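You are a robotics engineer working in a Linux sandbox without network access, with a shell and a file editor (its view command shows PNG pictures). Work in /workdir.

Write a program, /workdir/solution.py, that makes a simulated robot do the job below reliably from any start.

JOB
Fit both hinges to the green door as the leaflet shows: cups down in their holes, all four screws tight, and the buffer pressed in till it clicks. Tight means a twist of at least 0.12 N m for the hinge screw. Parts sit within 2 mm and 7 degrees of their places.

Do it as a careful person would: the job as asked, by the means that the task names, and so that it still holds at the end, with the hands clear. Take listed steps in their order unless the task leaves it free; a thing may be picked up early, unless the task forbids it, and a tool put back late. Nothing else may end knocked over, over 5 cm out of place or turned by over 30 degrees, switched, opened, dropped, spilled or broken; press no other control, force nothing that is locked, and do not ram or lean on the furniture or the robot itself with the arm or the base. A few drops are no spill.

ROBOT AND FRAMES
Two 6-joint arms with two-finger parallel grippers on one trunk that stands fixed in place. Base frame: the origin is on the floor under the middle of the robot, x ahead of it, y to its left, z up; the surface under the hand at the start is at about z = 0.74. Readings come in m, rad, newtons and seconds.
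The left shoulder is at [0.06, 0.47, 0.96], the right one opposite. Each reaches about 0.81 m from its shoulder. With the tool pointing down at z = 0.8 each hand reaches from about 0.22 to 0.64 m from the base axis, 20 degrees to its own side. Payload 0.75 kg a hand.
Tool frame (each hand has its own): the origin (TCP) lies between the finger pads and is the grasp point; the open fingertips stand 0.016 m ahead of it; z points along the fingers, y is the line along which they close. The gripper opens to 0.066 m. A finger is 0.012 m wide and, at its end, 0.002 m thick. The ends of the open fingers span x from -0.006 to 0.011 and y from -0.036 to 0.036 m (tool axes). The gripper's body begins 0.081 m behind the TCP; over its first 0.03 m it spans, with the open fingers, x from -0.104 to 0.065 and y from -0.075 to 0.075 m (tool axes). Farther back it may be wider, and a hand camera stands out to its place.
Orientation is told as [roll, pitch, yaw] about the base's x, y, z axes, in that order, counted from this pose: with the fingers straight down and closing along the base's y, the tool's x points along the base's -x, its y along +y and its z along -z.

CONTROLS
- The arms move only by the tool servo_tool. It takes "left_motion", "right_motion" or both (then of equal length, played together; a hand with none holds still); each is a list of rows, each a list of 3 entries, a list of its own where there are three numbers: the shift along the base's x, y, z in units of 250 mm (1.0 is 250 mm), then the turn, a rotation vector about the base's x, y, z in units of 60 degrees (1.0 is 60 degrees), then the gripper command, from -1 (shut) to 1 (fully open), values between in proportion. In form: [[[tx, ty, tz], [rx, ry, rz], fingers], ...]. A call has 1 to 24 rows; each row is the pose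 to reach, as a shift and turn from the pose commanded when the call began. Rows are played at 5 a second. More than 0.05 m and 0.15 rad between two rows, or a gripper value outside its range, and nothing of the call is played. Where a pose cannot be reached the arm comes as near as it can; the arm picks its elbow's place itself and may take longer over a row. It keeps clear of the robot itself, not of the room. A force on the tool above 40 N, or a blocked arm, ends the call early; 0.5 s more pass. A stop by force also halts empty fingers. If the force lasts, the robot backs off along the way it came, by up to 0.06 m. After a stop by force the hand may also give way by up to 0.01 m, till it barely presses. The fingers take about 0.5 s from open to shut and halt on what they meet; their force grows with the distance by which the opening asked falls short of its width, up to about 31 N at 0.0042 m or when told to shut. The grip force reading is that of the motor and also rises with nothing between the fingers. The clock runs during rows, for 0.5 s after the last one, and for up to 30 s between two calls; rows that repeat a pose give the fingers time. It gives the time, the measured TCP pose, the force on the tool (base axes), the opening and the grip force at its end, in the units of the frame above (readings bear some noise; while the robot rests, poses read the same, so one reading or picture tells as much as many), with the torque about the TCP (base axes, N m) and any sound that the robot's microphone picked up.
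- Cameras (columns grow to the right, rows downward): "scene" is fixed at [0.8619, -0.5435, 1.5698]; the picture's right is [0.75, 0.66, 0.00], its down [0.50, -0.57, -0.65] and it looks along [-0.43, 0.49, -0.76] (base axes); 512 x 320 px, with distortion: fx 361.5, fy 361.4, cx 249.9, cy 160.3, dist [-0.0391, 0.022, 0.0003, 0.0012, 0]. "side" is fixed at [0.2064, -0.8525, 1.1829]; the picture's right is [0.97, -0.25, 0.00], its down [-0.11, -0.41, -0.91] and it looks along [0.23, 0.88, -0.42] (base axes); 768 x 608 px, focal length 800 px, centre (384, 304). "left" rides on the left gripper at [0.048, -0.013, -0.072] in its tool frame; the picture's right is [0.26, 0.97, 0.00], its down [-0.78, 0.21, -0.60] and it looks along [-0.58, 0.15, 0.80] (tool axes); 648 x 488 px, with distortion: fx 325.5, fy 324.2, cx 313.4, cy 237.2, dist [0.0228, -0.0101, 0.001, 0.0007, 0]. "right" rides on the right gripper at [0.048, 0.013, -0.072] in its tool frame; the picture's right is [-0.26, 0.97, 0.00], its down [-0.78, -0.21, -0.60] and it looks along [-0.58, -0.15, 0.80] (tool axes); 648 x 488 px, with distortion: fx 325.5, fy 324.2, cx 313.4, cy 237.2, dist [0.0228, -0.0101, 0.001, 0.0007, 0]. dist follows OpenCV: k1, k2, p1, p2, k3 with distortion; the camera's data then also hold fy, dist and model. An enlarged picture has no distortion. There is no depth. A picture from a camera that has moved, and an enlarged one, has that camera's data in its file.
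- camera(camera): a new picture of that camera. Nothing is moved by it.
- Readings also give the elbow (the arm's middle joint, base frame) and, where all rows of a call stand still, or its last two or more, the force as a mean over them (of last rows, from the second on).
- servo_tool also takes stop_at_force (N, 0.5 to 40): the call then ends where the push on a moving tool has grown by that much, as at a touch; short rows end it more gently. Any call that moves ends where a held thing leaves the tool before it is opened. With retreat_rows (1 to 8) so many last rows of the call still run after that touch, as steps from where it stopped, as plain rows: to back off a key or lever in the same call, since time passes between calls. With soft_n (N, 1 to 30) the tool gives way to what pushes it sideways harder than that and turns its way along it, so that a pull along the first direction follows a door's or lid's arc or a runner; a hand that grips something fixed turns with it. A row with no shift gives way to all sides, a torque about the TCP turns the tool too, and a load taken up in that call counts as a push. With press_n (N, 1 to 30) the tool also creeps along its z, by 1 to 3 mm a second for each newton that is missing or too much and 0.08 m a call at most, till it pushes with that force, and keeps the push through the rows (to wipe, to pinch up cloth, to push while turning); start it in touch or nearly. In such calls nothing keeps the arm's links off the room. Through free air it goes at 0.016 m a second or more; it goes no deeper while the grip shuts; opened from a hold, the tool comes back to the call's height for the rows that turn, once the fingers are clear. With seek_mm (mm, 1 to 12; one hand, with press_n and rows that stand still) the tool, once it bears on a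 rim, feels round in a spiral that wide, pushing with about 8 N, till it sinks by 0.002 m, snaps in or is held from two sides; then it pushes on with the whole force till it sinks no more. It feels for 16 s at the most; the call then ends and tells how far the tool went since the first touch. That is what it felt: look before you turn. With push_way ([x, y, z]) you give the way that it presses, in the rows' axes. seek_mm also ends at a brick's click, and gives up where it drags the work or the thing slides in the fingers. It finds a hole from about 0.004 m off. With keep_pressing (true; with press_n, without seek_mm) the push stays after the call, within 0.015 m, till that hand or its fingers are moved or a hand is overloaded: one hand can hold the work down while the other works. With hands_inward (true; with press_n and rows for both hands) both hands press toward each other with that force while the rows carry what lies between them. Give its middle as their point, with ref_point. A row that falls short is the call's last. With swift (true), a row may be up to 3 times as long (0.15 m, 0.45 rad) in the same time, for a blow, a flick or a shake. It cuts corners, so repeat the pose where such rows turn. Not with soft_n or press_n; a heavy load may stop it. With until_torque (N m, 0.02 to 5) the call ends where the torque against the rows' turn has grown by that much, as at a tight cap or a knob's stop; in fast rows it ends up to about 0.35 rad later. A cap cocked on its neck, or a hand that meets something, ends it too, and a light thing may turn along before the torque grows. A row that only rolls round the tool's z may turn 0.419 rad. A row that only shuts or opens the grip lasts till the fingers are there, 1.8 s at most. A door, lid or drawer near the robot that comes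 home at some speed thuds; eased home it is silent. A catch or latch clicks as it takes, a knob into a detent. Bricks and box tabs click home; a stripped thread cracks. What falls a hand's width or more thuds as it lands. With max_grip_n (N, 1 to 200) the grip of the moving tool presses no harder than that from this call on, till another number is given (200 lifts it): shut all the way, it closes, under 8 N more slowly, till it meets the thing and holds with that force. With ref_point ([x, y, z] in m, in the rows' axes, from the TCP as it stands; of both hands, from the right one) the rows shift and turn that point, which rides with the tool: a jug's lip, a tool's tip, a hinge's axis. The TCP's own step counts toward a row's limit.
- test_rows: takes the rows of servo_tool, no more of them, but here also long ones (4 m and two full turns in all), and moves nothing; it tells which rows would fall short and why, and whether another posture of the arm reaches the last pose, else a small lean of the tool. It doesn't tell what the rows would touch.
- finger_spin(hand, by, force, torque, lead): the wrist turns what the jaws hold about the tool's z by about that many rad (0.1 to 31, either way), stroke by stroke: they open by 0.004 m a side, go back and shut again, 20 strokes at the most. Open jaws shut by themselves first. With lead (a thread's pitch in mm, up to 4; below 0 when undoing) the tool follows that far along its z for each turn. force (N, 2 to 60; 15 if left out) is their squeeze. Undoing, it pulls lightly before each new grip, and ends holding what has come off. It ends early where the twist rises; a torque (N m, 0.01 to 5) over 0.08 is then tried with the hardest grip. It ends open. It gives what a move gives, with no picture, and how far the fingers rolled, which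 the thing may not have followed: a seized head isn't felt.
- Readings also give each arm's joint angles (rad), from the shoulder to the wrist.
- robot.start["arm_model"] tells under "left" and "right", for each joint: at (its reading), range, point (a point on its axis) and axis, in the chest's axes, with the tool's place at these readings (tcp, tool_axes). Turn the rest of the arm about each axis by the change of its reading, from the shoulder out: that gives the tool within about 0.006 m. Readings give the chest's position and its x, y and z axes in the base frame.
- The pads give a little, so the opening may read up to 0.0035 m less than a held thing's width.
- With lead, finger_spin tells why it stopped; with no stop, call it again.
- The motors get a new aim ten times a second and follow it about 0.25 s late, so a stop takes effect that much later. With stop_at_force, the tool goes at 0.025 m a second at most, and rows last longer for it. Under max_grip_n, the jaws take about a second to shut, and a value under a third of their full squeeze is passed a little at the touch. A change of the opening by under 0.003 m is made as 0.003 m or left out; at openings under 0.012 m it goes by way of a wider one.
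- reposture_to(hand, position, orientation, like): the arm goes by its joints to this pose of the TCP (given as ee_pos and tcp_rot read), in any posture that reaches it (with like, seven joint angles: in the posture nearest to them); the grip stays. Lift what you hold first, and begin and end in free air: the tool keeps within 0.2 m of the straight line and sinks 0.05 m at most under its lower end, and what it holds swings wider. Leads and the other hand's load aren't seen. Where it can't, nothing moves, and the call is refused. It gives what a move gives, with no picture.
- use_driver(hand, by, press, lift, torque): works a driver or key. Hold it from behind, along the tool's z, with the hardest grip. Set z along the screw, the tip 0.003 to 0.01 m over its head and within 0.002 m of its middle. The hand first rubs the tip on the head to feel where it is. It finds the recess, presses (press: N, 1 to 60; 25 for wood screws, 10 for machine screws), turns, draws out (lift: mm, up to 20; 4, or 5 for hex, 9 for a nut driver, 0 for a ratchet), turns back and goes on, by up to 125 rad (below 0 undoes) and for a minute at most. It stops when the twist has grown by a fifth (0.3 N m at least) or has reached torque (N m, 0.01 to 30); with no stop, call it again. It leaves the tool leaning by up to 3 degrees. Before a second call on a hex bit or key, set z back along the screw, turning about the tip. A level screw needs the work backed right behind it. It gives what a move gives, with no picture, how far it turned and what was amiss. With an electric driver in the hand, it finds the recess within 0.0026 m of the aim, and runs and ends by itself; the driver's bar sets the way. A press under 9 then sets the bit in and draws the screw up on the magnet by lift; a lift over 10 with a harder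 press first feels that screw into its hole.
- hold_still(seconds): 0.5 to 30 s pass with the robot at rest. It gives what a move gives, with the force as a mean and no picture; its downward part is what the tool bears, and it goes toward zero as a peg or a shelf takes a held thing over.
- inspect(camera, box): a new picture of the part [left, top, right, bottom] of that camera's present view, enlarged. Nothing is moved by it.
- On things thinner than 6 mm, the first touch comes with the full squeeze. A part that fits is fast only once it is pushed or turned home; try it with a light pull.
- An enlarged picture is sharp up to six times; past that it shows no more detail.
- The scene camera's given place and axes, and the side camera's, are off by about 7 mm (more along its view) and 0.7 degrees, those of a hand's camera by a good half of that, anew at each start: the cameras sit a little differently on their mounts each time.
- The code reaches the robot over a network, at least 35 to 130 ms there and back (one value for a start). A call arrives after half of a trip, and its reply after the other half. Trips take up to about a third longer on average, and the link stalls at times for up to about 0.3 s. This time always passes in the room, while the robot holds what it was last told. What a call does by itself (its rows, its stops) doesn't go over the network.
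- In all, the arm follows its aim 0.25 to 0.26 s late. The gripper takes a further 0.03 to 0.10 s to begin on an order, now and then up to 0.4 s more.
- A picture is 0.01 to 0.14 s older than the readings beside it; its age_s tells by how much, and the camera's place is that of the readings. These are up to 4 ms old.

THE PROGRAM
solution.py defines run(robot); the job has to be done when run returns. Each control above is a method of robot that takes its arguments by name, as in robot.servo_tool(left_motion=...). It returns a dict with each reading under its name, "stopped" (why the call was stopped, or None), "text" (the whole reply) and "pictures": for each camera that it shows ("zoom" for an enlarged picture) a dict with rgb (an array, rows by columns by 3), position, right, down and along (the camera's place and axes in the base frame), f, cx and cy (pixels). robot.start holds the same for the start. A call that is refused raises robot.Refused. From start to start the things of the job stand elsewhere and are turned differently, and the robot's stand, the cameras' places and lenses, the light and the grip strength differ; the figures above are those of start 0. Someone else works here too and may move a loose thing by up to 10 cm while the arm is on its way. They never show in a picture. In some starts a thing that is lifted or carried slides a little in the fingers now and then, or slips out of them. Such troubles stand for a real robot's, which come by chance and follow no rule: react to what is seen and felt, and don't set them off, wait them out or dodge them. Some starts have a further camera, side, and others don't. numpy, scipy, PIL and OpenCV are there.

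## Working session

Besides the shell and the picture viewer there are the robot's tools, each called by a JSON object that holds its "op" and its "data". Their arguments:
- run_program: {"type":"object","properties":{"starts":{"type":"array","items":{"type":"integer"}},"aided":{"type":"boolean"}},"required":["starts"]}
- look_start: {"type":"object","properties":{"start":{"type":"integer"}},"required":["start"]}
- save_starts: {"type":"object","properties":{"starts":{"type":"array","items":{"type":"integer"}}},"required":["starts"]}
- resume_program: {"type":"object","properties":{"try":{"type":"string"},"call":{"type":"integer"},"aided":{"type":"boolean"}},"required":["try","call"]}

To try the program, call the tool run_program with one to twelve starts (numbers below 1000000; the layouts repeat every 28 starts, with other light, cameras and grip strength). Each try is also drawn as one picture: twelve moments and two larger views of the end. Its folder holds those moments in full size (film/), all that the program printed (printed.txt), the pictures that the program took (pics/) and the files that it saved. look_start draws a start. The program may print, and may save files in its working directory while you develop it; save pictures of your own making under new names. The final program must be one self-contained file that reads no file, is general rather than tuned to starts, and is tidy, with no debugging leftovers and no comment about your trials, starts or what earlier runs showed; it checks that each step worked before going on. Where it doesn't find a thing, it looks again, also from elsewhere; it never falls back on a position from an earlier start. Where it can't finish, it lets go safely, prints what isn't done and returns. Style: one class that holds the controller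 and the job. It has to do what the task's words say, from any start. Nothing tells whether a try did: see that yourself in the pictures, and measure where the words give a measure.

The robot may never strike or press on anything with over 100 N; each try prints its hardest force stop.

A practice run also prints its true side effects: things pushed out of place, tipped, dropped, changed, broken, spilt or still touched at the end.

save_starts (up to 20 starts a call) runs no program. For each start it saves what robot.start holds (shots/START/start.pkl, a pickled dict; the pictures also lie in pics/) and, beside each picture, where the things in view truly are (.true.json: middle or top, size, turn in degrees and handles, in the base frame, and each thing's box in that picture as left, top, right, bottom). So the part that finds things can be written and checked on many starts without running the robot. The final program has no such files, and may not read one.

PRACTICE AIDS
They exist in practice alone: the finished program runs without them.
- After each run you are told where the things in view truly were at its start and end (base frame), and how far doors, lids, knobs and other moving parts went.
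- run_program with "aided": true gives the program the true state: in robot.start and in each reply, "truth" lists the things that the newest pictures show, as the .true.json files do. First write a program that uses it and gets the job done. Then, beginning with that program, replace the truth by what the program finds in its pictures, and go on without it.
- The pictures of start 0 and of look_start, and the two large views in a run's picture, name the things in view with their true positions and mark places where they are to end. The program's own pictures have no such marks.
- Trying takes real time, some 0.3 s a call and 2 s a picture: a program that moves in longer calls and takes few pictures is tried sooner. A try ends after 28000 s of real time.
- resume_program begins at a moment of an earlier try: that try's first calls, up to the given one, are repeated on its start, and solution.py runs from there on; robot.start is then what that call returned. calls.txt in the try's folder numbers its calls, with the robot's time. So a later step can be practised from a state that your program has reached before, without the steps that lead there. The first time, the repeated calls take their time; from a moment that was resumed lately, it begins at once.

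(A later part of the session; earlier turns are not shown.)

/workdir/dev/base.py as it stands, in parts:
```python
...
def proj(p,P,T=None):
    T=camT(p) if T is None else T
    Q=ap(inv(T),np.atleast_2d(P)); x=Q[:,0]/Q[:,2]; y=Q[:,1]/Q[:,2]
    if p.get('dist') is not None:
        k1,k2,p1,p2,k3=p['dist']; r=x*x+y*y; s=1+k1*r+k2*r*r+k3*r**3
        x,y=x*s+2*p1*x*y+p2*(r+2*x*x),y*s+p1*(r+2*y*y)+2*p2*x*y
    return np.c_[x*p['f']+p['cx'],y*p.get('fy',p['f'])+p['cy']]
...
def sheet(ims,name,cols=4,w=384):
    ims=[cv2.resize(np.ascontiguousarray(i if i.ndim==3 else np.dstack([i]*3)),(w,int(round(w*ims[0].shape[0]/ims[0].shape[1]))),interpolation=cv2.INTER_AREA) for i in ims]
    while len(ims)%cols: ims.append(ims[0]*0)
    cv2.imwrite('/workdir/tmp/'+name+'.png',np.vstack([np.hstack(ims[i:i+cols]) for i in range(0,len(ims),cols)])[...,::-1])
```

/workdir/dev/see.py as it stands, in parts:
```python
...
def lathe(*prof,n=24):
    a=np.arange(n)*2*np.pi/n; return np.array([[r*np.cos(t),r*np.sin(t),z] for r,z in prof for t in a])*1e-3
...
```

```bash
cd /workdir; cat dev/see.py dev/meas.py; cat dev/exp.py
```

```text
from plan import *
def lathe(*prof,n=24):
    a=np.arange(n)*2*np.pi/n; return np.array([[r*np.cos(t),r*np.sin(t),z] for r,z in prof for t in a])*1e-3
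SCREW=[lathe((2.2,0),(2.9,.9),(2.9,13)),lathe((5.5,13),(5.5,15.8),(4.3,17))]
BUFFER=[lathe((3.3,0),(4,1),(4,10)),lathe((8,10),(8,17),(6,20))]
def outline(p,T,model,gap=4):
    hulls=[]; out=[]
    for V in model:
        u=proj(p,ap(T,V),p['T']); i=cv2.convexHull(u.astype('f4'),returnPoints=False)[:,0]; a=u[i]; d=np.roll(a,-1,0)-a; l=np.linalg.norm(d,axis=1)+1e-9
        n=np.c_[d[:,1],-d[:,0]]/l[:,None]; hulls.append((n,(n*a).sum(1))); c=np.r_[0,np.cumsum(l)]; s=np.arange(gap/2,c[-1],max(gap,c[-1]/150)); k=np.searchsorted(c,s)-1; f=((s-c[k])/l[k])[:,None]
        out.append((V[i][k]*(1-f)+V[np.roll(i,-1)][k]*f,a[k]+d[k]*f,n[k]))
    keep=[np.all([((u+2*n)@m.T-c).max(1)>0 for m,c in hulls],0) for _,u,n in out]
    return [np.vstack([o[j][k] for o,k in zip(out,keep)]) for j in range(3)]
def brass(p):
    if 'brass' not in p: f=cv2.GaussianBlur(p['rgb'].astype('f4'),(0,0),1.); p['brass']=(f[...,1]-f[...,2])/(f[...,1]+f[...,2]+12)
    return p['brass']
def crest(G,s):
    d=np.nan_to_num(G[:,:-4]-G[:,4:],nan=-9); k=d[:,1:-1].argmax(1)+1; i=np.arange(len(k)); a,b,c=d[i,k-1],d[i,k],d[i,k+1]
    return s[k+2]+(s[1]-s[0])*np.clip(.5*(a-c)/np.minimum(a-2*b+c,-1e-9),-1,1),b
def snap(pics,T,model,feat,sd,F=None,ws=(.003,.0015,.0007,.0004),least=.04):
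    "sd: prior of turn and shift in frame F"
    F=T_(np.eye(3),ap(T,np.vstack(model).mean(0))) if F is None else F; at=lambda x:F@ex(x)@inv(F)@T; x=np.zeros(6); W=1/np.asarray(sd,float)
    for w in ws:
        E=[]; tot=0
        for p in pics:
            k=p['f']/np.linalg.norm(F[:3,3]-p['T'][:3,3]); P,u,n=outline(p,at(x),model); wp=max(w*k,2); s=np.arange(-wp-2,wp+2.1,1.)*(1 if wp>4 else .7)
            off,b=crest(samp(feat(p),u[:,None]+s[None,:,None]*n[:,None]),s); ok=b>least; tot+=len(ok); E.append((p,P[ok],(u+n*off[:,None])[ok],n[ok],k))
        f=lambda x:np.concatenate([((proj(p,ap(at(x),P),p['T'])-e)*n).sum(1)/k for p,P,e,n,k in E])
        for it in range(4):
            r=f(x); J=np.array([(f(x+1e-6*d)-r)/1e-6 for d in np.eye(6)]).T; wt=1/(1+(r/(w*(1,.6,.4,.3)[it]))**2)**2/.0006**2
            x=x-np.linalg.solve(J.T@(J*wt[:,None])+np.diag(W**2),J.T@(wt*r)+W**2*x)
    return at(x),(abs(r)<.0003).sum()/max(tot,1)
def paint(p,T,model):
    m=np.zeros(p['rgb'].shape[:2],'u1')
    for V in model: cv2.fillConvexPoly(m,cv2.convexHull(proj(p,ap(T,V),p['T']).round().astype('i4')),1)
    return m
def lying(c,az,z=.74):
    "screw with its middle over c, tip pointing to az"
    R=Rz(az)@Ry(-76.7*D); return T_(R,np.r_[c[:2],z+.0043]-R[:,2]*.0085)
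def find_screw(pics,c,z=.74):
    p=pics[0]; f=brass(p); m=f>np.median(f)+.15; n,lab,st,cen=cv2.connectedComponentsWithStats(m.astype('u1')); u=proj(p,np.r_[c[:2],z+.004],p['T'])[0]
    k=1+np.argmax(st[1:,4]/(60+np.linalg.norm(cen[1:]-u,axis=1))); m=lab==k; c=onz(p,cen[k],z+.0047,p['T'])[0]
    T=max((lying(c+.001*np.array([np.cos(a),np.sin(a),0]),a,z) for a in np.arange(0,360,10)*D),key=lambda T:(paint(p,T,SCREW)*(m*2.-1)).sum())
    return snap(pics,T,SCREW,brass,[.01,.01,.3,.005,.005,.0001 if len(pics)<2 else .002])
def draw(p,T,model):
    im=p['rgb'].copy()
    for u in outline(p,T,model)[1]: cv2.circle(im,tuple(u.round().astype(int).tolist()),1,(255,0,0),-1)
    return im
def dark(p):
    if 'dark' not in p: p['dark']=-np.log(cv2.GaussianBlur(p['rgb'].astype('f4').mean(2),(0,0),1.)+25)
    return p['dark']
def find_hole(p,P,r): return snap([p],T_(np.eye(3),P),[lathe((r,0))],dark,[1e-5,1e-5,1e-5,.004,.004,1e-5],least=.08)
def pinch(S,tilt,zh=.0145,at=(.0035,0,.013)):
    R=toolR(np.arctan2(-S[1,2],-S[0,2]),tilt,np.pi); return T_(R,ap(S,[0,0,zh])-R@at)
def upright(M,P,az):
    "tool pose that stands the held thing (M in tool) on P, fingers pointing to az"
    a=M[:3,2]; n=np.cross(a,[0,0,1]); R=rv(unit(n)*np.arccos(a[2])); R=Rz(az-np.arctan2(R[1,2],R[0,2]))@R; return T_(R,np.asarray(P)-R@M[:3,3])
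def things(b,name,cam='scene'):
    b.call('camera',camera=cam); return [t for t in b.last['truth'] if t['name']==name]
def overview(A,c,boxes):
    C=[aim(np.r_[c[:2],.745],.06,az,t*D,ro) for az in np.arange(0,6.2,.4) for t in(5,20,35) for ro in(np.pi,2.6,3.7)]; Q,e=ikv(A.h,C); cl=clear(A.h,Q,.03,boxes)
    travel(A,Q[np.argmax(np.minimum(e,.4)-.05*abs(Q-A.qt()).sum(1)-(cl<.015))],boxes)
def pick_screw(A,c,boxes,out,z=.74,tilt=40):
    b=A.b; tp=[.0035,0,.013]; A.hand(.026,3); overview(A,c,boxes); p=A.zoom(np.r_[c[:2],z],.07); S,s=find_screw([p],c,z)
    for t in(tilt,tilt-10,tilt-20,tilt-30,0):
        G=pinch(S,t*D); G[2,3]+=.02
        if ikv(A.h,[G])[1][0]>.1: break
    travel(A,G,boxes); p=A.zoom(S[:3,3],.05); S,s=find_screw([p],ap(S,[0,0,.0085]),z); G=pinch(S,t*D); b.p('pick',t,ap(S,[0,0,.0085])*1e3,s)
    H=G.copy(); H[2,3]+=.004; A.line(H); A.fine(H,tp,n=2,tol=1); b.p(A.dab(G,tp,deep=.0005),brief(b,A.h)); A.hand(0,5); M=inv(A.T())@S
    A.up(.035); p=A.zoom(ap(A.T(),M[:3,3]),.04); X,s=snap([p],p['tool']@M,SCREW,brass,[.1,.1,.1,.002,.002,.002]); out.append(draw(p,X,SCREW)); M=inv(p['tool'])@X; b.p(M[:3,3]*1e3,M[:3,2],s,brief(b,A.h)); return M
def take_driver(R,boxes,z=.862):
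    az=6*D; Rm=toolR(az,78*D,np.pi); G=T_(Rm,np.array([.675,-.316,z])-Rm[:,2]*.008); pre=G.copy(); pre[:3,3]-=Rm[:,2]*.07
    R.hand(.066,3); travel(R,pre,boxes); R.line(G); R.fine(G,n=3,tol=1); R.hand(0,6); M=inv(R.T())@T_(Rz(az),[.6757,-.316,.746]); R.load=.35; R.up(.09,step=.01); return M
def dball(M): return np.array([np.r_[ap(M,[0,0,z]),r] for z,r in((0,.003),(.03,.003),(.06,.004),(.1,.024),(.14,.024),(.2,.024))])
from calib import *
import glob
def loadrun(run,h,st,pat='zoom'):
    th=pickle.load(open(f'/workdir/tmp/th{st}.pkl','rb')); out=[]
    for f in sorted(glob.glob(f'/workdir/runs/{run}/pics/*{pat}.png')):
        p=loadpic(f); hh=h(len(out)) if callable(h) else h; T=camT(p)@inv(TC[hh]); S=ik(hh,T,-.05); S=sorted(S,key=lambda q:abs(q[3]))
        p['T']=cam_of(hh,S[0],th[hh]) if S else camT(p); out.append(p)
    return out
def rect(p,O,ex_,ey_,ext,res):
    a=np.arange(ext[0],ext[1],res); b=np.arange(ext[3],ext[2],-res); X,Y=np.meshgrid(a,b); P=np.asarray(O)+X.reshape(-1,1)*ex_+Y.reshape(-1,1)*ey_
    u=proj(p,P,p['T']).reshape(*X.shape,2).astype('f4'); im=cv2.remap(p['rgb'],u[...,0],u[...,1],cv2.INTER_CUBIC)
    for v in np.arange(-.2,.2,.01):
        for w in np.arange(-.2,.2,.01): cv2.circle(im,(int((v-ext[0])/res),int((ext[3]-w)/res)),1 if abs(v)>1e-6 or abs(w)>1e-6 else 3,(255,0,0),-1)
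    return im
if __name__=='__main__':
    P=loadrun('011_start9',lambda i:'left' if i<16 else 'right',9); pickle.dump(P,open('../tmp/P011.pkl','wb'))
    a=190*D; e1=np.array([np.cos(a),np.sin(a),0]); e2=np.array([-np.sin(a),np.cos(a),0]); O=np.array([.367,.286,.753])-e1*.003
    ims=[rect(P[i],O,e2,-e1,(-.04,.04,-.04,.04),.00016) for i in(8,9,10)]
    ims+=[rect(P[i],O+e2*y,e1,np.array([0,0,1.]),(-.05,.05,-.02,.08),.0002) for i,y in((4,.0),(5,0))]+[rect(P[7],O+e1*.01,e2,np.array([0,0,1.]),(-.05,.05,-.02,.08),.0002)]
    sheet(ims,'a',3,500)
from see import *
def run(robot):
    b,L,R,th=setup(robot,9); out=[]; Md=pickle.load(open('/workdir/runs/029_start9/Md.pkl','rb')); X=pickle.load(open('/workdir/runs/029_start9/X.pkl','rb')); R.load=.35; R.cmd=fk('right',R.q()-R.sag(R.q())); tip=Md[:3,3]
    def look(tag):
        p=R.zoom(X[:3,3]+[0,0,.012],.05); im=p['rgb'].copy(); cv2.circle(im,tuple(proj(p,ap(p['tool'],tip),p['T'])[0].astype(int).tolist()),3,(255,0,0),-1); out.append(im)
        b.p(tag,(ap(R.T(),tip)-X[:3,3])*1e3,[(t['centre'],t['yaw'],t['tilt']) for t in truth(b,'hinge screw') if t['centre'][2]>.75],[(t['pivot'],t['now']) for t in truth(b,'electric cross screwdriver s')],brief(b,'right')[:90]); return p
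    p=look('start'); X,s=snap([p],X,SCREW,brass,[.01,.01,.01,.002,.002,.0001]); b.p(X[:3,3]*1e3,s)
    at=lambda z:T_(Rz(.3),X[:3,3]+[0,0,z])@inv(Md)
    R.line(at(.026)); b.p(R.fine(at(.024),tip,n=5)); look('hover'); b.p(R.dab(at(.018),tip,deep=.004)); look('dab')
    q=near('right',at(.013),R.qt()); R.sag0=R.sag; R.sag=lambda q:R.sag0(q)-R.corr
    for F in(6,10,14,18,22,22,26,26,26,26):
        q=near('right',at((ap(R.T(),tip)-X[:3,3])[2]),R.qt()); push(R,q,[0,0,-F],tip); look(F)
    R.up(.02); look('up')
    sheet(out,'a',5,310)
```

View /workdir/start0/pics/000_scene.png

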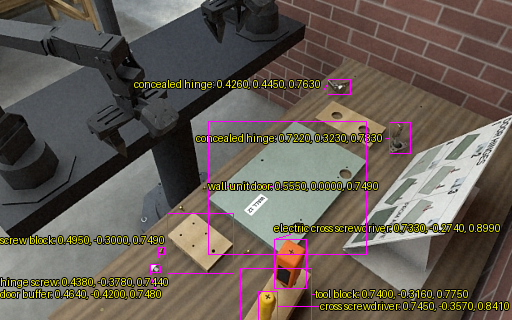

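View /workdir/start0/pics/000_side.png

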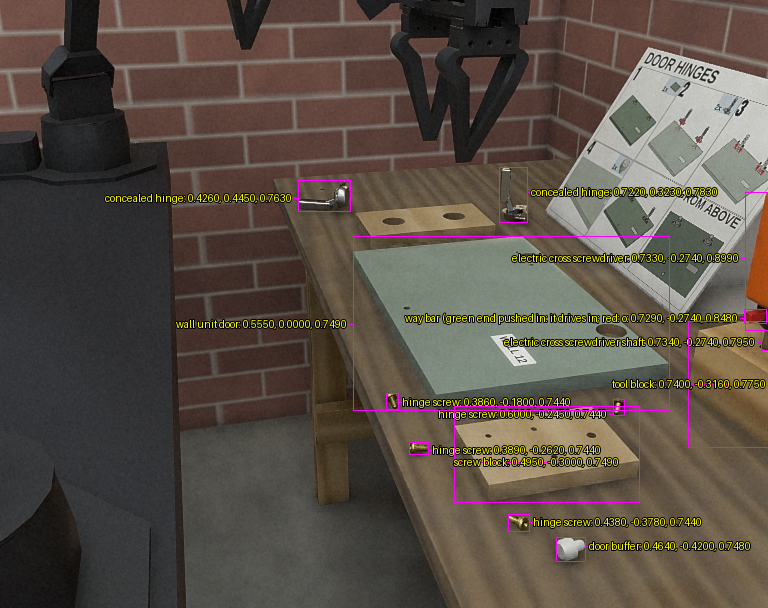

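```bash
cd /workdir; head -c 5000 tmp/list.txt; echo; ls shots/9 shots/9/pics; cat shots/9/pics/*scene.true.json | head -c 3500
```

```text
== start 0 ['scene', 'right', 'left', 'side'] [0.284, 0.0556, 1.08] [0.3884, -0.3204, 1.0534] [-0.0002, -0.0001, 0.96]
    concealed hinge        [0.426, 0.445, 0.763] [0.066, 0.046, 0.085] 63.0 90  
    concealed hinge        [0.722, 0.323, 0.783] [0.066, 0.046, 0.085] 64.0 0  
    cross screwdriver      [0.745, -0.357, 0.841] [0.032, 0.028, 0.19] -83.0 1  
    door buffer            [0.464, -0.42, 0.748] [0.016, 0.016, 0.02] 9.0 90  
    electric cross screwdr [0.733, -0.274, 0.899] [0.042, 0.042, 0.134] -83.0 0  
    hinge screw            [0.386, -0.18, 0.744] [0.011, 0.011, 0.017] -137.0 77  
    hinge screw            [0.389, -0.262, 0.744] [0.011, 0.011, 0.017] -49.0 77  
    hinge screw            [0.438, -0.378, 0.744] [0.011, 0.011, 0.017] 162.0 77  
    hinge screw            [0.6, -0.245, 0.744] [0.011, 0.011, 0.017] -126.0 76  
    screw block            [0.495, -0.3, 0.749] [0.09, 0.14, 0.018] -90.0 0  
    tool block             [0.74, -0.316, 0.775] [0.19, 0.07, 0.07] -83.0 0  
    wall unit door         [0.555, 0.0, 0.749] [0.397, 0.26, 0.018] -90.0 0  
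    way bar (green end pus [0.729, -0.274, 0.848] None None None 0.005 [-0.99, -0.13, -0.01]
== start 1 ['scene', 'right', 'left', 'side'] [0.2886, 0.0127, 1.0424] [0.3435, -0.3643, 1.0404] [0.0001, -0.0001, 0.96]
    concealed hinge        [0.339, 0.119, 0.772]  163.0 60  
    concealed hinge        [0.562, 0.312, 0.783]  157.0 0  
    cross screwdriver      [0.589, -0.497, 0.841]  -105.0 1  
    door buffer            [0.277, -0.397, 0.748]  -145.0 90  
    electric cross screwdr [0.609, -0.416, 0.899]  -105.0 0  
    hinge block            [0.465, 0.21, 0.749]  -90.0 0  
    hinge screw            [0.299, -0.231, 0.744]  104.0 77  
    hinge screw            [0.303, -0.323, 0.744]  103.0 77  
    hinge screw            [0.417, -0.512, 0.744]  36.0 76  
    hinge screw            [0.607, -0.325, 0.744]  101.0 77  
    screw block            [0.395, -0.4, 0.749]  -90.0 0  
    tool block             [0.599, -0.457, 0.775]  -105.0 0  
    wall unit door         [0.455, -0.1, 0.749] [0.397, 0.26, 0.018] -90.0 0  
    way bar (green end pus [0.605, -0.415, 0.848]  None None 0.005 [-0.97, 0.26, -0.01]
== start 2 ['scene', 'right', 'left', 'side'] [0.3905, 0.1464, 0.9727] [0.3067, -0.1769, 1.0599] [-0.0, 0.0003, 0.9599]
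    concealed hinge        [0.453, 0.541, 0.783]  -102.0 0  
    concealed hinge        [0.668, 0.38, 0.783]  52.0 0  
    cross screwdriver      [0.618, -0.298, 0.841]  -95.0 1  
    door buffer            [0.465, -0.297, 0.748]  -140.0 90  
    electric cross screwdr [0.625, -0.215, 0.899]  -95.0 0  
    hinge block            [0.515, 0.41, 0.749]  -90.0 0  
    hinge screw            [0.35, 0.055, 0.744]  -74.0 77  
    hinge screw            [0.351, -0.198, 0.744]  66.0 77  
    hinge screw            [0.357, -0.119, 0.744]  70.0 77  
    hinge screw            [0.418, -0.283, 0.744]  -140.0 77  
    screw block            [0.445, -0.2, 0.749]  -90.0 0  
    tool block             [0.622, -0.257, 0.775]  -95.0 0  
    wall unit door         [0.505, 0.1, 0.749] [0.397, 0.26, 0.018] -90.0 0  
    way bar (green end pus [0.62, -0.214, 0.848]  None None 0.005 [-1.0, 0.09, -0.01]
== start 3 ['scene', 'right', 'left', 'side'] [0.3655, 0.2022, 1.0375] [0.3303, -0.1231, 0.9837] [-0.0, -0.0, 0.9599]
    concealed hinge        [0.485, 0.599, 0.762]  18.0 90  
    concealed hinge        [0.584, 0.366, 0.783]  -81.0 0  
    cross screwdriver      [0.596, -0.276, 0.841]  -98.0 1  
    door buffer            [0.297, -0.141, 0.748]  28.0 90  
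    electric cross screwdr [0.606, -0.193, 0.899]  -98.0 0  
    hinge block            [0.447, 0.451, 0.749]  -96.0 0  
    hinge screw            [0.278, -0.212, 0.744]  109.0 77  
    hinge screw            [0.291, -0.088, 0.744]  142.0 77  
    hinge screw            [0.321, -0.274, 0.744]  49.0 77  
    hinge screw            [0.497, -0.183, 0.744]  178.0 77  
    screw block            [0.395, -0.2, 0.749]  -90.0 0  
    tool block             [0.601, -0.235, 0.775]  -98.0 0  
    wall unit door         [0.455, 0.1, 0.749] [0.397, 0.26, 0.018] -90.0 0  
    way bar (green end pus [0.601, -0.193, 0.848]  None None 0.005 [-0.99, 0.13, -0.01]
== start 4 ['scene', 'right', 'left', 'side'] [0.3831, 0.6337, 1.0008] [0.4103, -0.3457, 1.0528] [-0.0001, -0.0, 0.96]
    concealed hinge        [0.515, 0.451, 0.783]  -171.0 0  
    concealed hinge        [0.767, 0.273, 0.783]  64.0 0  
    cross screwdriver      [0.659, -0.391, 0.841]  -115.0 1  
    door buffer            [0.448, -0.362, 0.748]  -37.0 90  
    electric cross screwdr [0.693, -0.315, 0.899]  -115.0 0  
    hinge block            [0.515, 0.31, 0.749]  -90.0 0  
    hinge screw            [0.345, -0.121, 0.744]  128.0 77  
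    hinge screw            [0.359, -0.063, 0.744]  97.0 77  
    hinge screw            [0.404, -0.451, 0.744]  -171.0 77  
    hinge screw            [0.576, -0.331, 0.744]  92.0 76  
    screw block            [0.445, -0.3,
shots/9:
pics
start.pkl

shots/9/pics:
000_left.json
000_left.png
000_left.true.json
000_right.json
000_right.png
000_right.true.json
000_scene.json
000_scene.png
000_scene.true.json
000_side.json
000_side.png
000_side.true.json
{"time_s": 0.0, "things": [{"name": "concealed hinge", "centre": [0.367, 0.286, 0.783], "size": [0.066, 0.046, 0.085], "yaw": 100.0, "tilt": 0, "foot_top_z": [0.74, 0.826], "box": [276, 100, 287, 122]}, {"name": "concealed hinge", "centre": [0.511, 0.436, 0.783], "size": [0.066, 0.046, 0.085], "yaw": 157.0, "tilt": 0, "foot_top_z": [0.74, 0.826], "box": [317, 91, 332, 110]}, {"name": "hinge screw", "centre": [0.469, -0.432, 0.744], "size": [0.011, 0.011, 0.017], "yaw": 95.0, "tilt": 77, "foot_top_z": [0.736, 0.753], "box": [230, 277, 238, 283]}, {"name": "hinge screw", "centre": [0.402, -0.437, 0.744], "size": [0.011, 0.011, 0.017], "yaw": -177.0, "tilt": 77, "foot_top_z": [0.736, 0.753], "box": [204, 268, 211, 275]}, {"name": "hinge screw", "centre": [0.335, -0.115, 0.744], "size": [0.011, 0.011, 0.017], "yaw": 168.0, "tilt": 77, "foot_top_z": [0.736, 0.753]}, {"name": "hinge screw", "centre": [0.513, -0.386, 0.744], "size": [0.011, 0.011, 0.017], "yaw": -54.0, "tilt": 77, "foot_top_z": [0.736, 0.753], "box": [255, 266, 262, 272]}, {"name": "door buffer", "centre": [0.421, -0.222, 0.748], "size": [0.016, 0.016, 0.02], "yaw": 171.0, "tilt": 90, "foot_top_z": [0.74, 0.756], "box": [244, 207, 252, 213]}, {"name": "screw block", "centre": [0.445, -0.3, 0.749], "size": [0.09, 0.14, 0.018], "yaw": -90.0, "tilt": 0, "foot_top_z":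 [0.74, 0.758], "box": [214, 211, 277, 257]}, {"name": "electric cross screwdriver", "centre": [0.675, -0.316, 0.899], "size": [0.042, 0.042, 0.134], "yaw": -84.0, "tilt": 0, "foot_top_z": [0.832, 0.966], "box": [331, 195, 361, 247]}, {"name": "way bar (green end pushed in: it drives in; red: o", "centre": [0.67, -0.316, 0.848], "moves": "slides", "axis": [-1.0, -0.1, -0.01], "now": 0.005, "shut_open": [-0.005, 0.005], "box": [326, 235, 331, 241]}, {"name": "wall unit door", "centre": [0.505, 0.0, 0.749], "size": [0.397, 0.26, 0.018], "yaw": -90.0, "tilt": 0, "foot_top_z": [0.74, 0.758], "box": [236, 127, 346, 226]}, {"name": "cross screwdriver", "centre": [0.684, -0.399, 0.841], "size": [0.032, 0.028, 0.19], "yaw": -84.0, "tilt": 1, "foot_top_z": [0.746, 0.936], "box": [331, 242, 354, 287]}, {"name": "electric cross screwdriver shaft", "centre": [0.676, -0.316, 0.795], "moves": "turns", "axis": [-0.01, 0.0, 1.0], "pivot": [0.676, -0.316, 0.746], "now": -0.0, "shut_open": [0.0, 360.0]}, {"name": "tool block", "centre": [0.68, -0.358, 0.775], "size": [0.19, 0.07, 0.07], "yaw": -84.0, "tilt": 0, "foot_top_z": [0.74, 0.81], "box": [310, 229, 354, 325]}]}
```

```bash
cd /workdir; cat > tmp/compact.py <<'E'
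import json,glob,numpy as np
for s in range(28):
    th={}
    for f in glob.glob(f'shots/{s}/pics/*.true.json'):
        for t in json.load(open(f))['things']: th[(t['name'],tuple(t['centre']))]=t
    T=list(th.values()); g=lambda n:[t for t in T if t['name']==n]
    f=lambda t,tl=True:'(%d,%d%s|%d%s)'%(t['centre'][0]*1e3,t['centre'][1]*1e3,',%d'%(t['centre'][2]*1e3) if tl else '',t['yaw'],'/%d'%t['tilt'] if tl else '')
    print(s,'D',*[f(t,0) for t in g('wall unit door')],'H',*[f(t) for t in g('concealed hinge')],'S',*[f(t,0) if t['centre'][2]<.746 and t['tilt']>70 else f(t) for t in g('hinge screw')],'B',*[f(t) for t in g('door buffer')],'E',*[f(t,0) for t in g('electric cross screwdriver')])
E
python3 tmp/compact.py
```

```text
0 D (555,0|-90) H (722,323,783|64/0) (426,445,763|63/90) S (438,-378|162) (389,-262|-49) (386,-180|-137) (600,-245|-126) B (464,-420,748|9/90) E (733,-274|-83)
1 D (455,-100|-90) H (562,312,783|157/0) (339,119,772|163/60) S (417,-512|36) (303,-323|103) (607,-325|101) (299,-231|104) B (277,-397,748|-145/90) E (609,-416|-105)
2 D (505,100|-90) H (453,541,783|-102/0) (668,380,783|52/0) S (357,-119|70) (350,55|-74) (418,-283|-140) (351,-198|66) B (465,-297,748|-140/90) E (625,-215|-95)
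3 D (455,100|-90) H (485,599,762|18/90) (584,366,783|-81/0) S (291,-88|142) (278,-212|109) (497,-183|178) (321,-274|49) B (297,-141,748|28/90) E (606,-193|-98)
4 D H (515,451,783|-171/0) (767,273,783|64/0) S (576,-331|92) (345,-121|128) (404,-451|-171) (359,-63|97) B (448,-362,748|-37/90) E (693,-315|-115)
5 D (505,0|-90) H (507,454,763|71/90) (381,328,763|11/90) S (451,-231|-168) (347,-382|106) (487,-376|-34) (395,-377|86) B (559,-264,748|-180/90) E (647,-311|-73)
6 D (505,-50|-90) H (468,260,786|-94/11) (624,382,763|-35/90) S (337,-116|-61) (346,-353|119) (666,-303|-62) (414,-284|-88) B (340,-427,748|-60/90) E (571,-390|-82)
7 D (455,100|-90) H (338,355,783|-120/0) (636,395,783|-134/0) S (520,-161|73) (295,145|86) (350,-314|-131) (476,-148|-160) B (276,-131,748|169/90) E (702,-187|-111)
8 D (605,-50|-90) H (474,224,783|53/0) (647,386,783|-152/0) S (448,-109|-135) (494,-429|-166) (425,-10|-173) (581,-467|-34) B (633,-388,748|48/90) E
9 D (505,0|-90) H (367,286,783|100/0) (511,436,783|157/0) S (469,-432|95) (402,-437|-177) (335,-115|168) (513,-386|-54) B (421,-222,748|171/90) E (675,-316|-84)
10 D (455,100|-90) H (634,400,783|-157/0) (451,332,786|4/11) S (342,-129|168) (322,-281|125) (360,-315|-168) (422,-262|104) B (388,-134,748|157/90) E (540,-197|-97)
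11 D (505,0|-90) H (380,458,762|98/90) (679,295,783|138/0) S (379,-405|-116) (347,-276|87) (351,-228|63) (380,-221|114) B (448,-370,748|59/90) E (657,-319|-121)
12 D (505,50|-90) H (365,311,783|106/0) (763,410,783|-100/0) S (445,-336|180) (324,-239|-169) (587,-297|96) (374,-175|-175) B (560,-214,748|148/90) E (723,-239|-111)
13 D (505,0|-90) H (628,430,783|177/0) (382,347,763|64/90) S (587,-363|-77) (344,-66|97) (324,-154|-135) (562,-257|-42) B (516,-365,748|103/90) E (724,-257|-52)
14 D (505,50|-90) H (707,359,783|108/0) (389,484,783|-155/0) S (352,126|47) (335,-57|162) (334,-30|-127) (517,-330|-124) B (559,-234,748|-170/90) E (636,-243|-80)
15 D (505,50|-90) H (375,263,763|132/90) (605,477,783|133/0) S (429,-433|-141) (350,-343|-140) (336,-288|-59) (449,-339|101) B (482,-364,748|104/90) E (709,-262|-75)
16 D (505,50|-90) H (695,428,783|-150/0) (406,476,783|-99/0) S (375,-322|-148) (545,-372|151) (347,-28|109) (344,-211|-173) B (532,-244,748|119/90) E (685,-252|-111)
17 D (505,50|-90) H (656,429,783|-154/0) (675,249,762|-160/90) S (337,-243|-153) (470,-327|-88) (342,-51|88) (402,-339|179) B (335,-126,748|-18/90) E (595,-243|-54)
18 D (505,0|-90) H (378,278,783|98/0) (709,339,783|-28/0) S (341,-261|-159) (588,-243|-151) (516,-459|-167) (325,-147|-162) B (530,-294,748|-16/90) E (671,-279|-63)
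19 D (555,0|-90) H (375,362,763|101/90) (703,292,783|-132/0) S (400,-225|102) (399,-96|-107) (413,-394|146) (598,-301|-115) B (570,-238,748|-54/90) E (744,-284|-85)
20 D (505,-100|-90) H (397,180,789|-94/0) (414,330,783|93/0) S (344,-247|-159) (487,-560|161) (605,-425|-85) (580,-387|-64) B (526,-412,748|-6/90) E (708,-382|-88)
21 D (505,50|-90) H (413,346,789|-56/0) (712,348,783|177/0) S (533,-346|-130) (363,-318|-51) (340,-220|-124) (549,-234|5) B (335,-105,748|166/90) E (613,-236|-80)
22 D (505,-100|-90) H (431,338,763|53/90) (640,192,783|-166/0) S (492,-578|-102) (374,-535|50) (412,-319|75) (556,-345|60) B (351,-376,748|60/90) E (638,-384|-73)
23 D (505,50|-90) H (476,471,783|99/0) (634,470,783|108/0) S (338,-116|-156) (352,114|63) (391,-359|-120) (550,-195|128) B (417,-176,748|44/90) E
24 D (505,0|-90) H (682,311,783|100/0) (380,411,762|-2/90) S (392,-414|-137) (546,-449|-136) (573,-228|-149) (333,-170|149) B (354,-393,748|47/90) E (690,-249|-90)
25 D H (627,333,783|21/0) (697,192,783|60/0) S (601,-469|30) (643,-358|-99) (542,-542|143) (586,-418|-118) B (399,-331,748|-159/90) E (760,-362|-100)
26 D (505,50|-90) H (420,518,762|27/90) (666,317,783|47/0) S (437,-175|180) (443,-329|-163) (541,-180|146) (344,-57|-138) B (351,30,748|-179/90) E (627,-263|-68)
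27 D (505,50|-90) H (462,446,783|-120/0) (561,472,783|-172/0) S (365,-181|-52) (598,-228|-122) (345,-132|-150) (606,-181|-121) B (534,-335,748|109/90) E (687,-252|-73)
```

```bash
cd /workdir/dev; python3 -c "
from see import *
P=pickle.load(open('../tmp/P011.pkl','rb'))
for i,p in enumerate(P[:14]): print(i,p['T'][:3,3],p['T'][:3,2],p['f'],p['rgb'].shape)
sheet([P[i]['rgb'] for i in (0,1,2,3,4,5,6,7,8,9,10,11)],'a',4,420)
"
```

```text
0 [0.32 0.3  0.97] [ 0.57 -0.15 -0.81] 907.5 (488, 648, 3)
1 [0.22 0.36 0.9 ] [ 0.9  -0.36 -0.25] 914.9 (488, 648, 3)
2 [0.21 0.23 0.88] [ 0.86  0.5  -0.12] 923.3 (488, 648, 3)
3 [0.28 0.14 0.89] [ 0.35  0.93 -0.12] 936.3 (488, 648, 3)
4 [0.33 0.45 0.88] [ 0.31 -0.94 -0.16] 911.5 (488, 648, 3)
5 [0.45 0.44 0.89] [-0.36 -0.92 -0.16] 931.4 (488, 648, 3)
6 [0.37 0.3  0.98] [-0.09 -0.45 -0.89] 911.5 (488, 648, 3)
7 [0.5  0.22 0.92] [-0.9   0.24 -0.36] 926.0 (488, 648, 3)
8 [0.42 0.27 0.97] [-0.6   0.06 -0.8 ] 909.7 (488, 648, 3)
9 [0.37 0.3  0.98] [-0.42 -0.05 -0.91] 907.8 (488, 648, 3)
10 [0.38 0.33 0.98] [-0.16 -0.57 -0.8 ] 920.2 (488, 648, 3)
11 [0.46 0.43 0.98] [ 0.6   0.12 -0.79] 940.0 (488, 648, 3)
12 [0.33 0.44 0.85] [1.   0.07 0.  ] 914.4 (488, 648, 3)
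13 [0.39 0.31 0.86] [0.55 0.84 0.05] 925.5 (488, 648, 3)
```

View /workdir/tmp/a.png

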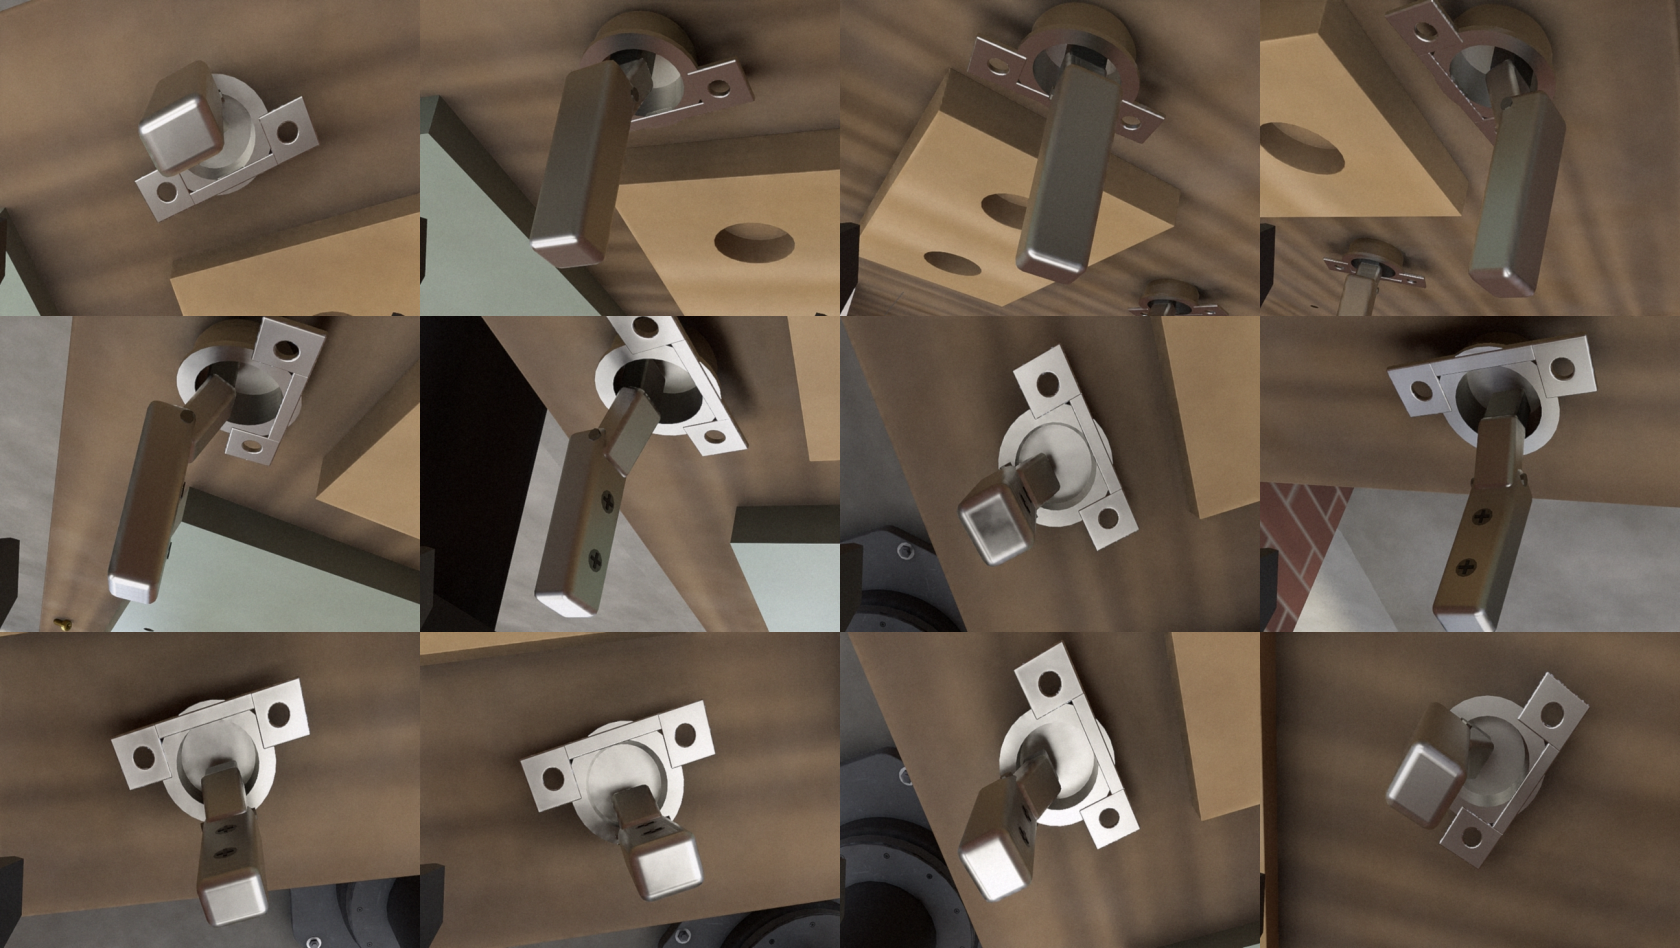

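```bash
cd /workdir/dev; cat > edge.py <<'E'
from see import *
from scipy.spatial import ConvexHull
from types import SimpleNamespace as NS
def block(x,y,z,r=0):
    V=np.array([[a,b,c] for a in x for b in y for c in z],float); c=V.mean(0); s=np.sign(V-c)
    if not r: return V*1e-3
    U=np.array([[1,0,0],[0,1,0],[0,0,1],[.707,.707,0],[.707,0,.707],[0,.707,.707]])
    return (V[:,None]+s[:,None]*r*(U-1)).reshape(-1,3)*1e-3
def shape(parts,loops=(),gap=.0015):
    rows=[]; planes=[]
    def add(a,b,n1,n2,sharp):
        l=np.linalg.norm(b-a); n=max(1,int(round(l/gap)))
        rows.extend(np.r_[a+(b-a)*f,(b-a)/l,n1,n2,sharp] for f in (np.arange(n)+.5)/n)
    for V in parts:
        H=ConvexHull(V); E=H.equations; planes.append(np.unique(E.round(6),axis=0))
        for i,(s,nb) in enumerate(zip(H.simplices,H.neighbors)):
            for k,j in enumerate(nb):
                c=E[i,:3]@E[j,:3]
                if j>i and c<.9999: add(*V[np.delete(s,k)],E[i,:3],E[j,:3],c<.5)
    for V,n in loops:
        for a,b in zip(V,np.roll(V,-1,0)): add(a,b,n,n,1)
    A=np.array(rows); return NS(parts=parts,P=A[:,:3],t=A[:,3:6],n1=A[:,6:9],n2=A[:,9:12],sharp=A[:,12]>0,planes=planes,mid=(np.vstack(parts).min(0)+np.vstack(parts).max(0))/2)
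def hidden(P,eye,planes,eps=.0003):
    out=np.zeros(len(P),bool)
    for E in planes:
        a=P@E[:,:3].T+E[:,3]+eps; d=(eye-P)@E[:,:3].T; t=-a/np.where(abs(d)<1e-12,1e-12,d)
        out|=np.where(d<0,t,0).max(1)<np.where(d>=0,t,1).min(1)
    return out
def seen(S,eye):
    v=eye-S.P; a,b=(v*S.n1).sum(1)>0,(v*S.n2).sum(1)>0; i=np.flatnonzero((a!=b)|(a&S.sharp)); i=i[~hidden(S.P[i]+(S.n1[i]+S.n2[i])*.0002,eye,S.planes,-.00005)]
    return i
def edges(p,T,S):
    i=seen(S,ap(inv(T),p['T'][:3,3])); u=proj(p,ap(T,S.P[i]),p['T']); d=proj(p,ap(T,S.P[i]+S.t[i]*1e-4),p['T'])-u; l=np.linalg.norm(d,axis=1)
    ok=l>.3*np.median(l); return i[ok],u[ok],np.c_[d[ok,1],-d[ok,0]]/l[ok,None]
def grad(p):
    if 'grad' not in p:
        f=np.log(cv2.GaussianBlur(p['rgb'].astype('f4'),(0,0),1.1)+20); m=f.mean(2,keepdims=True); f=m+(f-m)*3
        gx,gy=cv2.Sobel(f,-1,1,0)/8,cv2.Sobel(f,-1,0,1)/8; p['grad']=np.dstack([(gx*gx).sum(2),(gx*gy).sum(2),(gy*gy).sum(2)])/3
    return p['grad']
def across(p,u,n,s):
    S=(u[:,None]+s[None,:,None]*n[:,None]).astype('f4'); G=cv2.remap(grad(p),S[...,0],S[...,1],cv2.INTER_LINEAR); a,b=n[:,:1],n[:,1:]
    along=G[...,0]*a*a+2*G[...,1]*a*b+G[...,2]*b*b; tot=G[...,0]+G[...,2]
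    return np.sqrt(np.maximum(along-4*(tot-along),0))
def match(p,T,S,w,least=.012):
    i,u,n=edges(p,T,S); k=p['f']/np.linalg.norm(ap(T,S.mid)-p['T'][:3,3]); wp=max(w*k,2); s=np.arange(-np.ceil(wp)-1,np.ceil(wp)+1.1); G=across(p,u,n,s)
    c=G[:,1:-1]; peak=(c>=G[:,:-2])&(c>G[:,2:])&(c>least); sc=peak*np.minimum(c,4*least)**.5*np.exp(-(s[1:-1]/wp)**2)*c**.15; j=sc.argmax(1); r=np.arange(len(j)); ok=sc[r,j]>0
    a,b,c=G[r,j],G[r,j+1],G[r,j+2]; off=s[j+1]+.5*(a-c)/np.minimum(a-2*b+c,-1e-9)
    return i[ok],(u+n*off[:,None])[ok],n[ok],k,len(u)
def track(pics,T,S,sd,F=None,ws=(.003,.002,.001,.0006)):
    F=T_(np.eye(3),ap(T,S.mid)) if F is None else F; at=lambda x:F@ex(x)@inv(F)@T; x=np.zeros(6); W=1/np.asarray(sd,float)
    for w in ws:
        E=[(p,*match(p,at(x),S,w)) for p in pics]
        f=lambda x:np.concatenate([((proj(p,ap(at(x),S.P[i]),p['T'])-e)*n).sum(1)/k for p,i,e,n,k,_ in E])
        for it in range(3):
            r=f(x); J=np.array([(f(x+1e-6*d)-r)/1e-6 for d in np.eye(6)]).T; wt=1/(1+(r/(w*(.8,.5,.4)[it]))**2)**2/.001**2
            x=x-np.linalg.solve(J.T@(J*wt[:,None])+np.diag(W**2),J.T@(wt*r)+W**2*x)
    return at(x),(abs(r)<.0003).sum()/max(sum(e[-1] for e in E),1)
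def drawS(p,T,S,im=None):
    im=p['rgb'].copy() if im is None else im
    for u in edges(p,T,S)[1]: cv2.circle(im,tuple(u.round().astype(int).tolist()),1,(255,0,0),-1)
    return im
UP=np.array([0,0,1.])
def hinge(g,gap=.0015):
    link=block((-g.lt,g.lt),(-g.lw,g.lw),(0,g.ll))@Ry(g.la*D).T+np.array([g.lx,0,g.lz])*1e-3
    parts=[lathe((g.cr-1.5,-g.cd),(g.cr,1.5-g.cd),(g.cr,0),n=32),lathe((g.rr,0),(g.rr,g.th),n=32),block((g.fx0,g.fx1),(g.fy0,g.fy1),(0,g.th)),block((g.fx0,g.fx1),(-g.fy1,-g.fy0),(0,g.th)),block((g.fx0,g.bx),(-g.fy0,g.fy0),(0,g.th)),block((g.ax0,g.ax1),(-g.aw,g.aw),(g.az0,g.az1),g.ar),link]
    loops=[(lathe((g.hr,g.th),n=16)+np.array([g.hx,s*g.hy,0])*1e-3,UP) for s in(1,-1)]+[(lathe((g.ir,g.th),n=32),UP)]
    return shape(parts,loops,gap)
G0=dict(cr=17.4,cd=11.5,rr=20.25,th=1.5,fx0=-18.1,fx1=-.8,fy0=16.8,fy1=32.8,bx=-13.8,ax0=11,ax1=25.7,aw=8.5,az0=18,az1=73.5,ar=2.5,lt=3.5,lw=6,ll=24,la=30,lx=6,lz=0,hr=3.7,hx=-9.5,hy=24,ir=14.3)
E
cat > fith.py <<'E'
from edge import *
P=pickle.load(open('../tmp/P011.pkl','rb'))[:14]; S=hinge(NS(**G0))
Ts=[]
for i,p in enumerate(P):
    c,a=((.367,.286),190*D) if i<11 else ((.511,.436),247*D)
    T=T_(Rz(a),np.r_[c,.7515]-Rz(a)[:,0]*.003); t=time.time(); T,s=track([p],T,S,[.005,.005,.05,.003,.003,.001]); Ts.append(T); print(i,T[:3,3]*1e3,lg(T[:3,:3])/D,s,time.time()-t)
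pickle.dump(Ts,open('../tmp/Ts.pkl','wb'))
sheet([drawS(P[i],Ts[i],S) for i in(1,2,4,5,7,8)],'a',3,600)
E
python3 fith.py
```

```text
0 [367.97 286.77 751.67] [   0.16   -0.13 -170.38] 0.7727272727272727 0.05179858207702637
1 [367.94 284.1  752.59] [   0.06    0.09 -171.2 ] 0.6375838926174496 0.0459747314453125
2 [368.94 285.72 751.2 ] [  -0.01    0.04 -167.6 ] 0.07755102040816327 0.04345703125
3 [371.25 287.07 751.64] [   0.02    0.01 -169.54] 0.0440251572327044 0.04354667663574219
4 [369.94 286.35 752.87] [   0.59    0.11 -169.89] 0.6845018450184502 0.046478986740112305
5 [369.55 284.73 753.13] [   0.31   -0.21 -170.23] 0.6230088495575221 0.04682803153991699
6 [368.31 285.14 752.06] [   0.14   -0.13 -170.37] 0.773936170212766 0.04385685920715332
7 [370.45 285.94 751.54] [   0.     -0.03 -171.26] 0.20433996383363473 0.045169830322265625
8 [370.45 285.39 751.43] [   0.     -0.07 -170.79] 0.249500998003992 0.045905113220214844
9 [369.03 285.27 751.71] [   0.06   -0.03 -170.58] 0.2894736842105263 0.04711580276489258
10 [368.53 285.06 752.09] [  -0.01   -0.15 -170.4 ] 0.7244701348747592 0.04976201057434082
11 [511.75 439.6  751.58] [   0.01    0.01 -112.71] 0.26948775055679286 0.04844069480895996
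12 [514.07 440.26 750.7 ] [  -0.15   -0.13 -112.5 ] 0.19776119402985073 0.05345630645751953
13 [513.35 438.81 751.47] [   0.01    0.05 -111.89] 0.11067193675889328 0.05272340774536133
```

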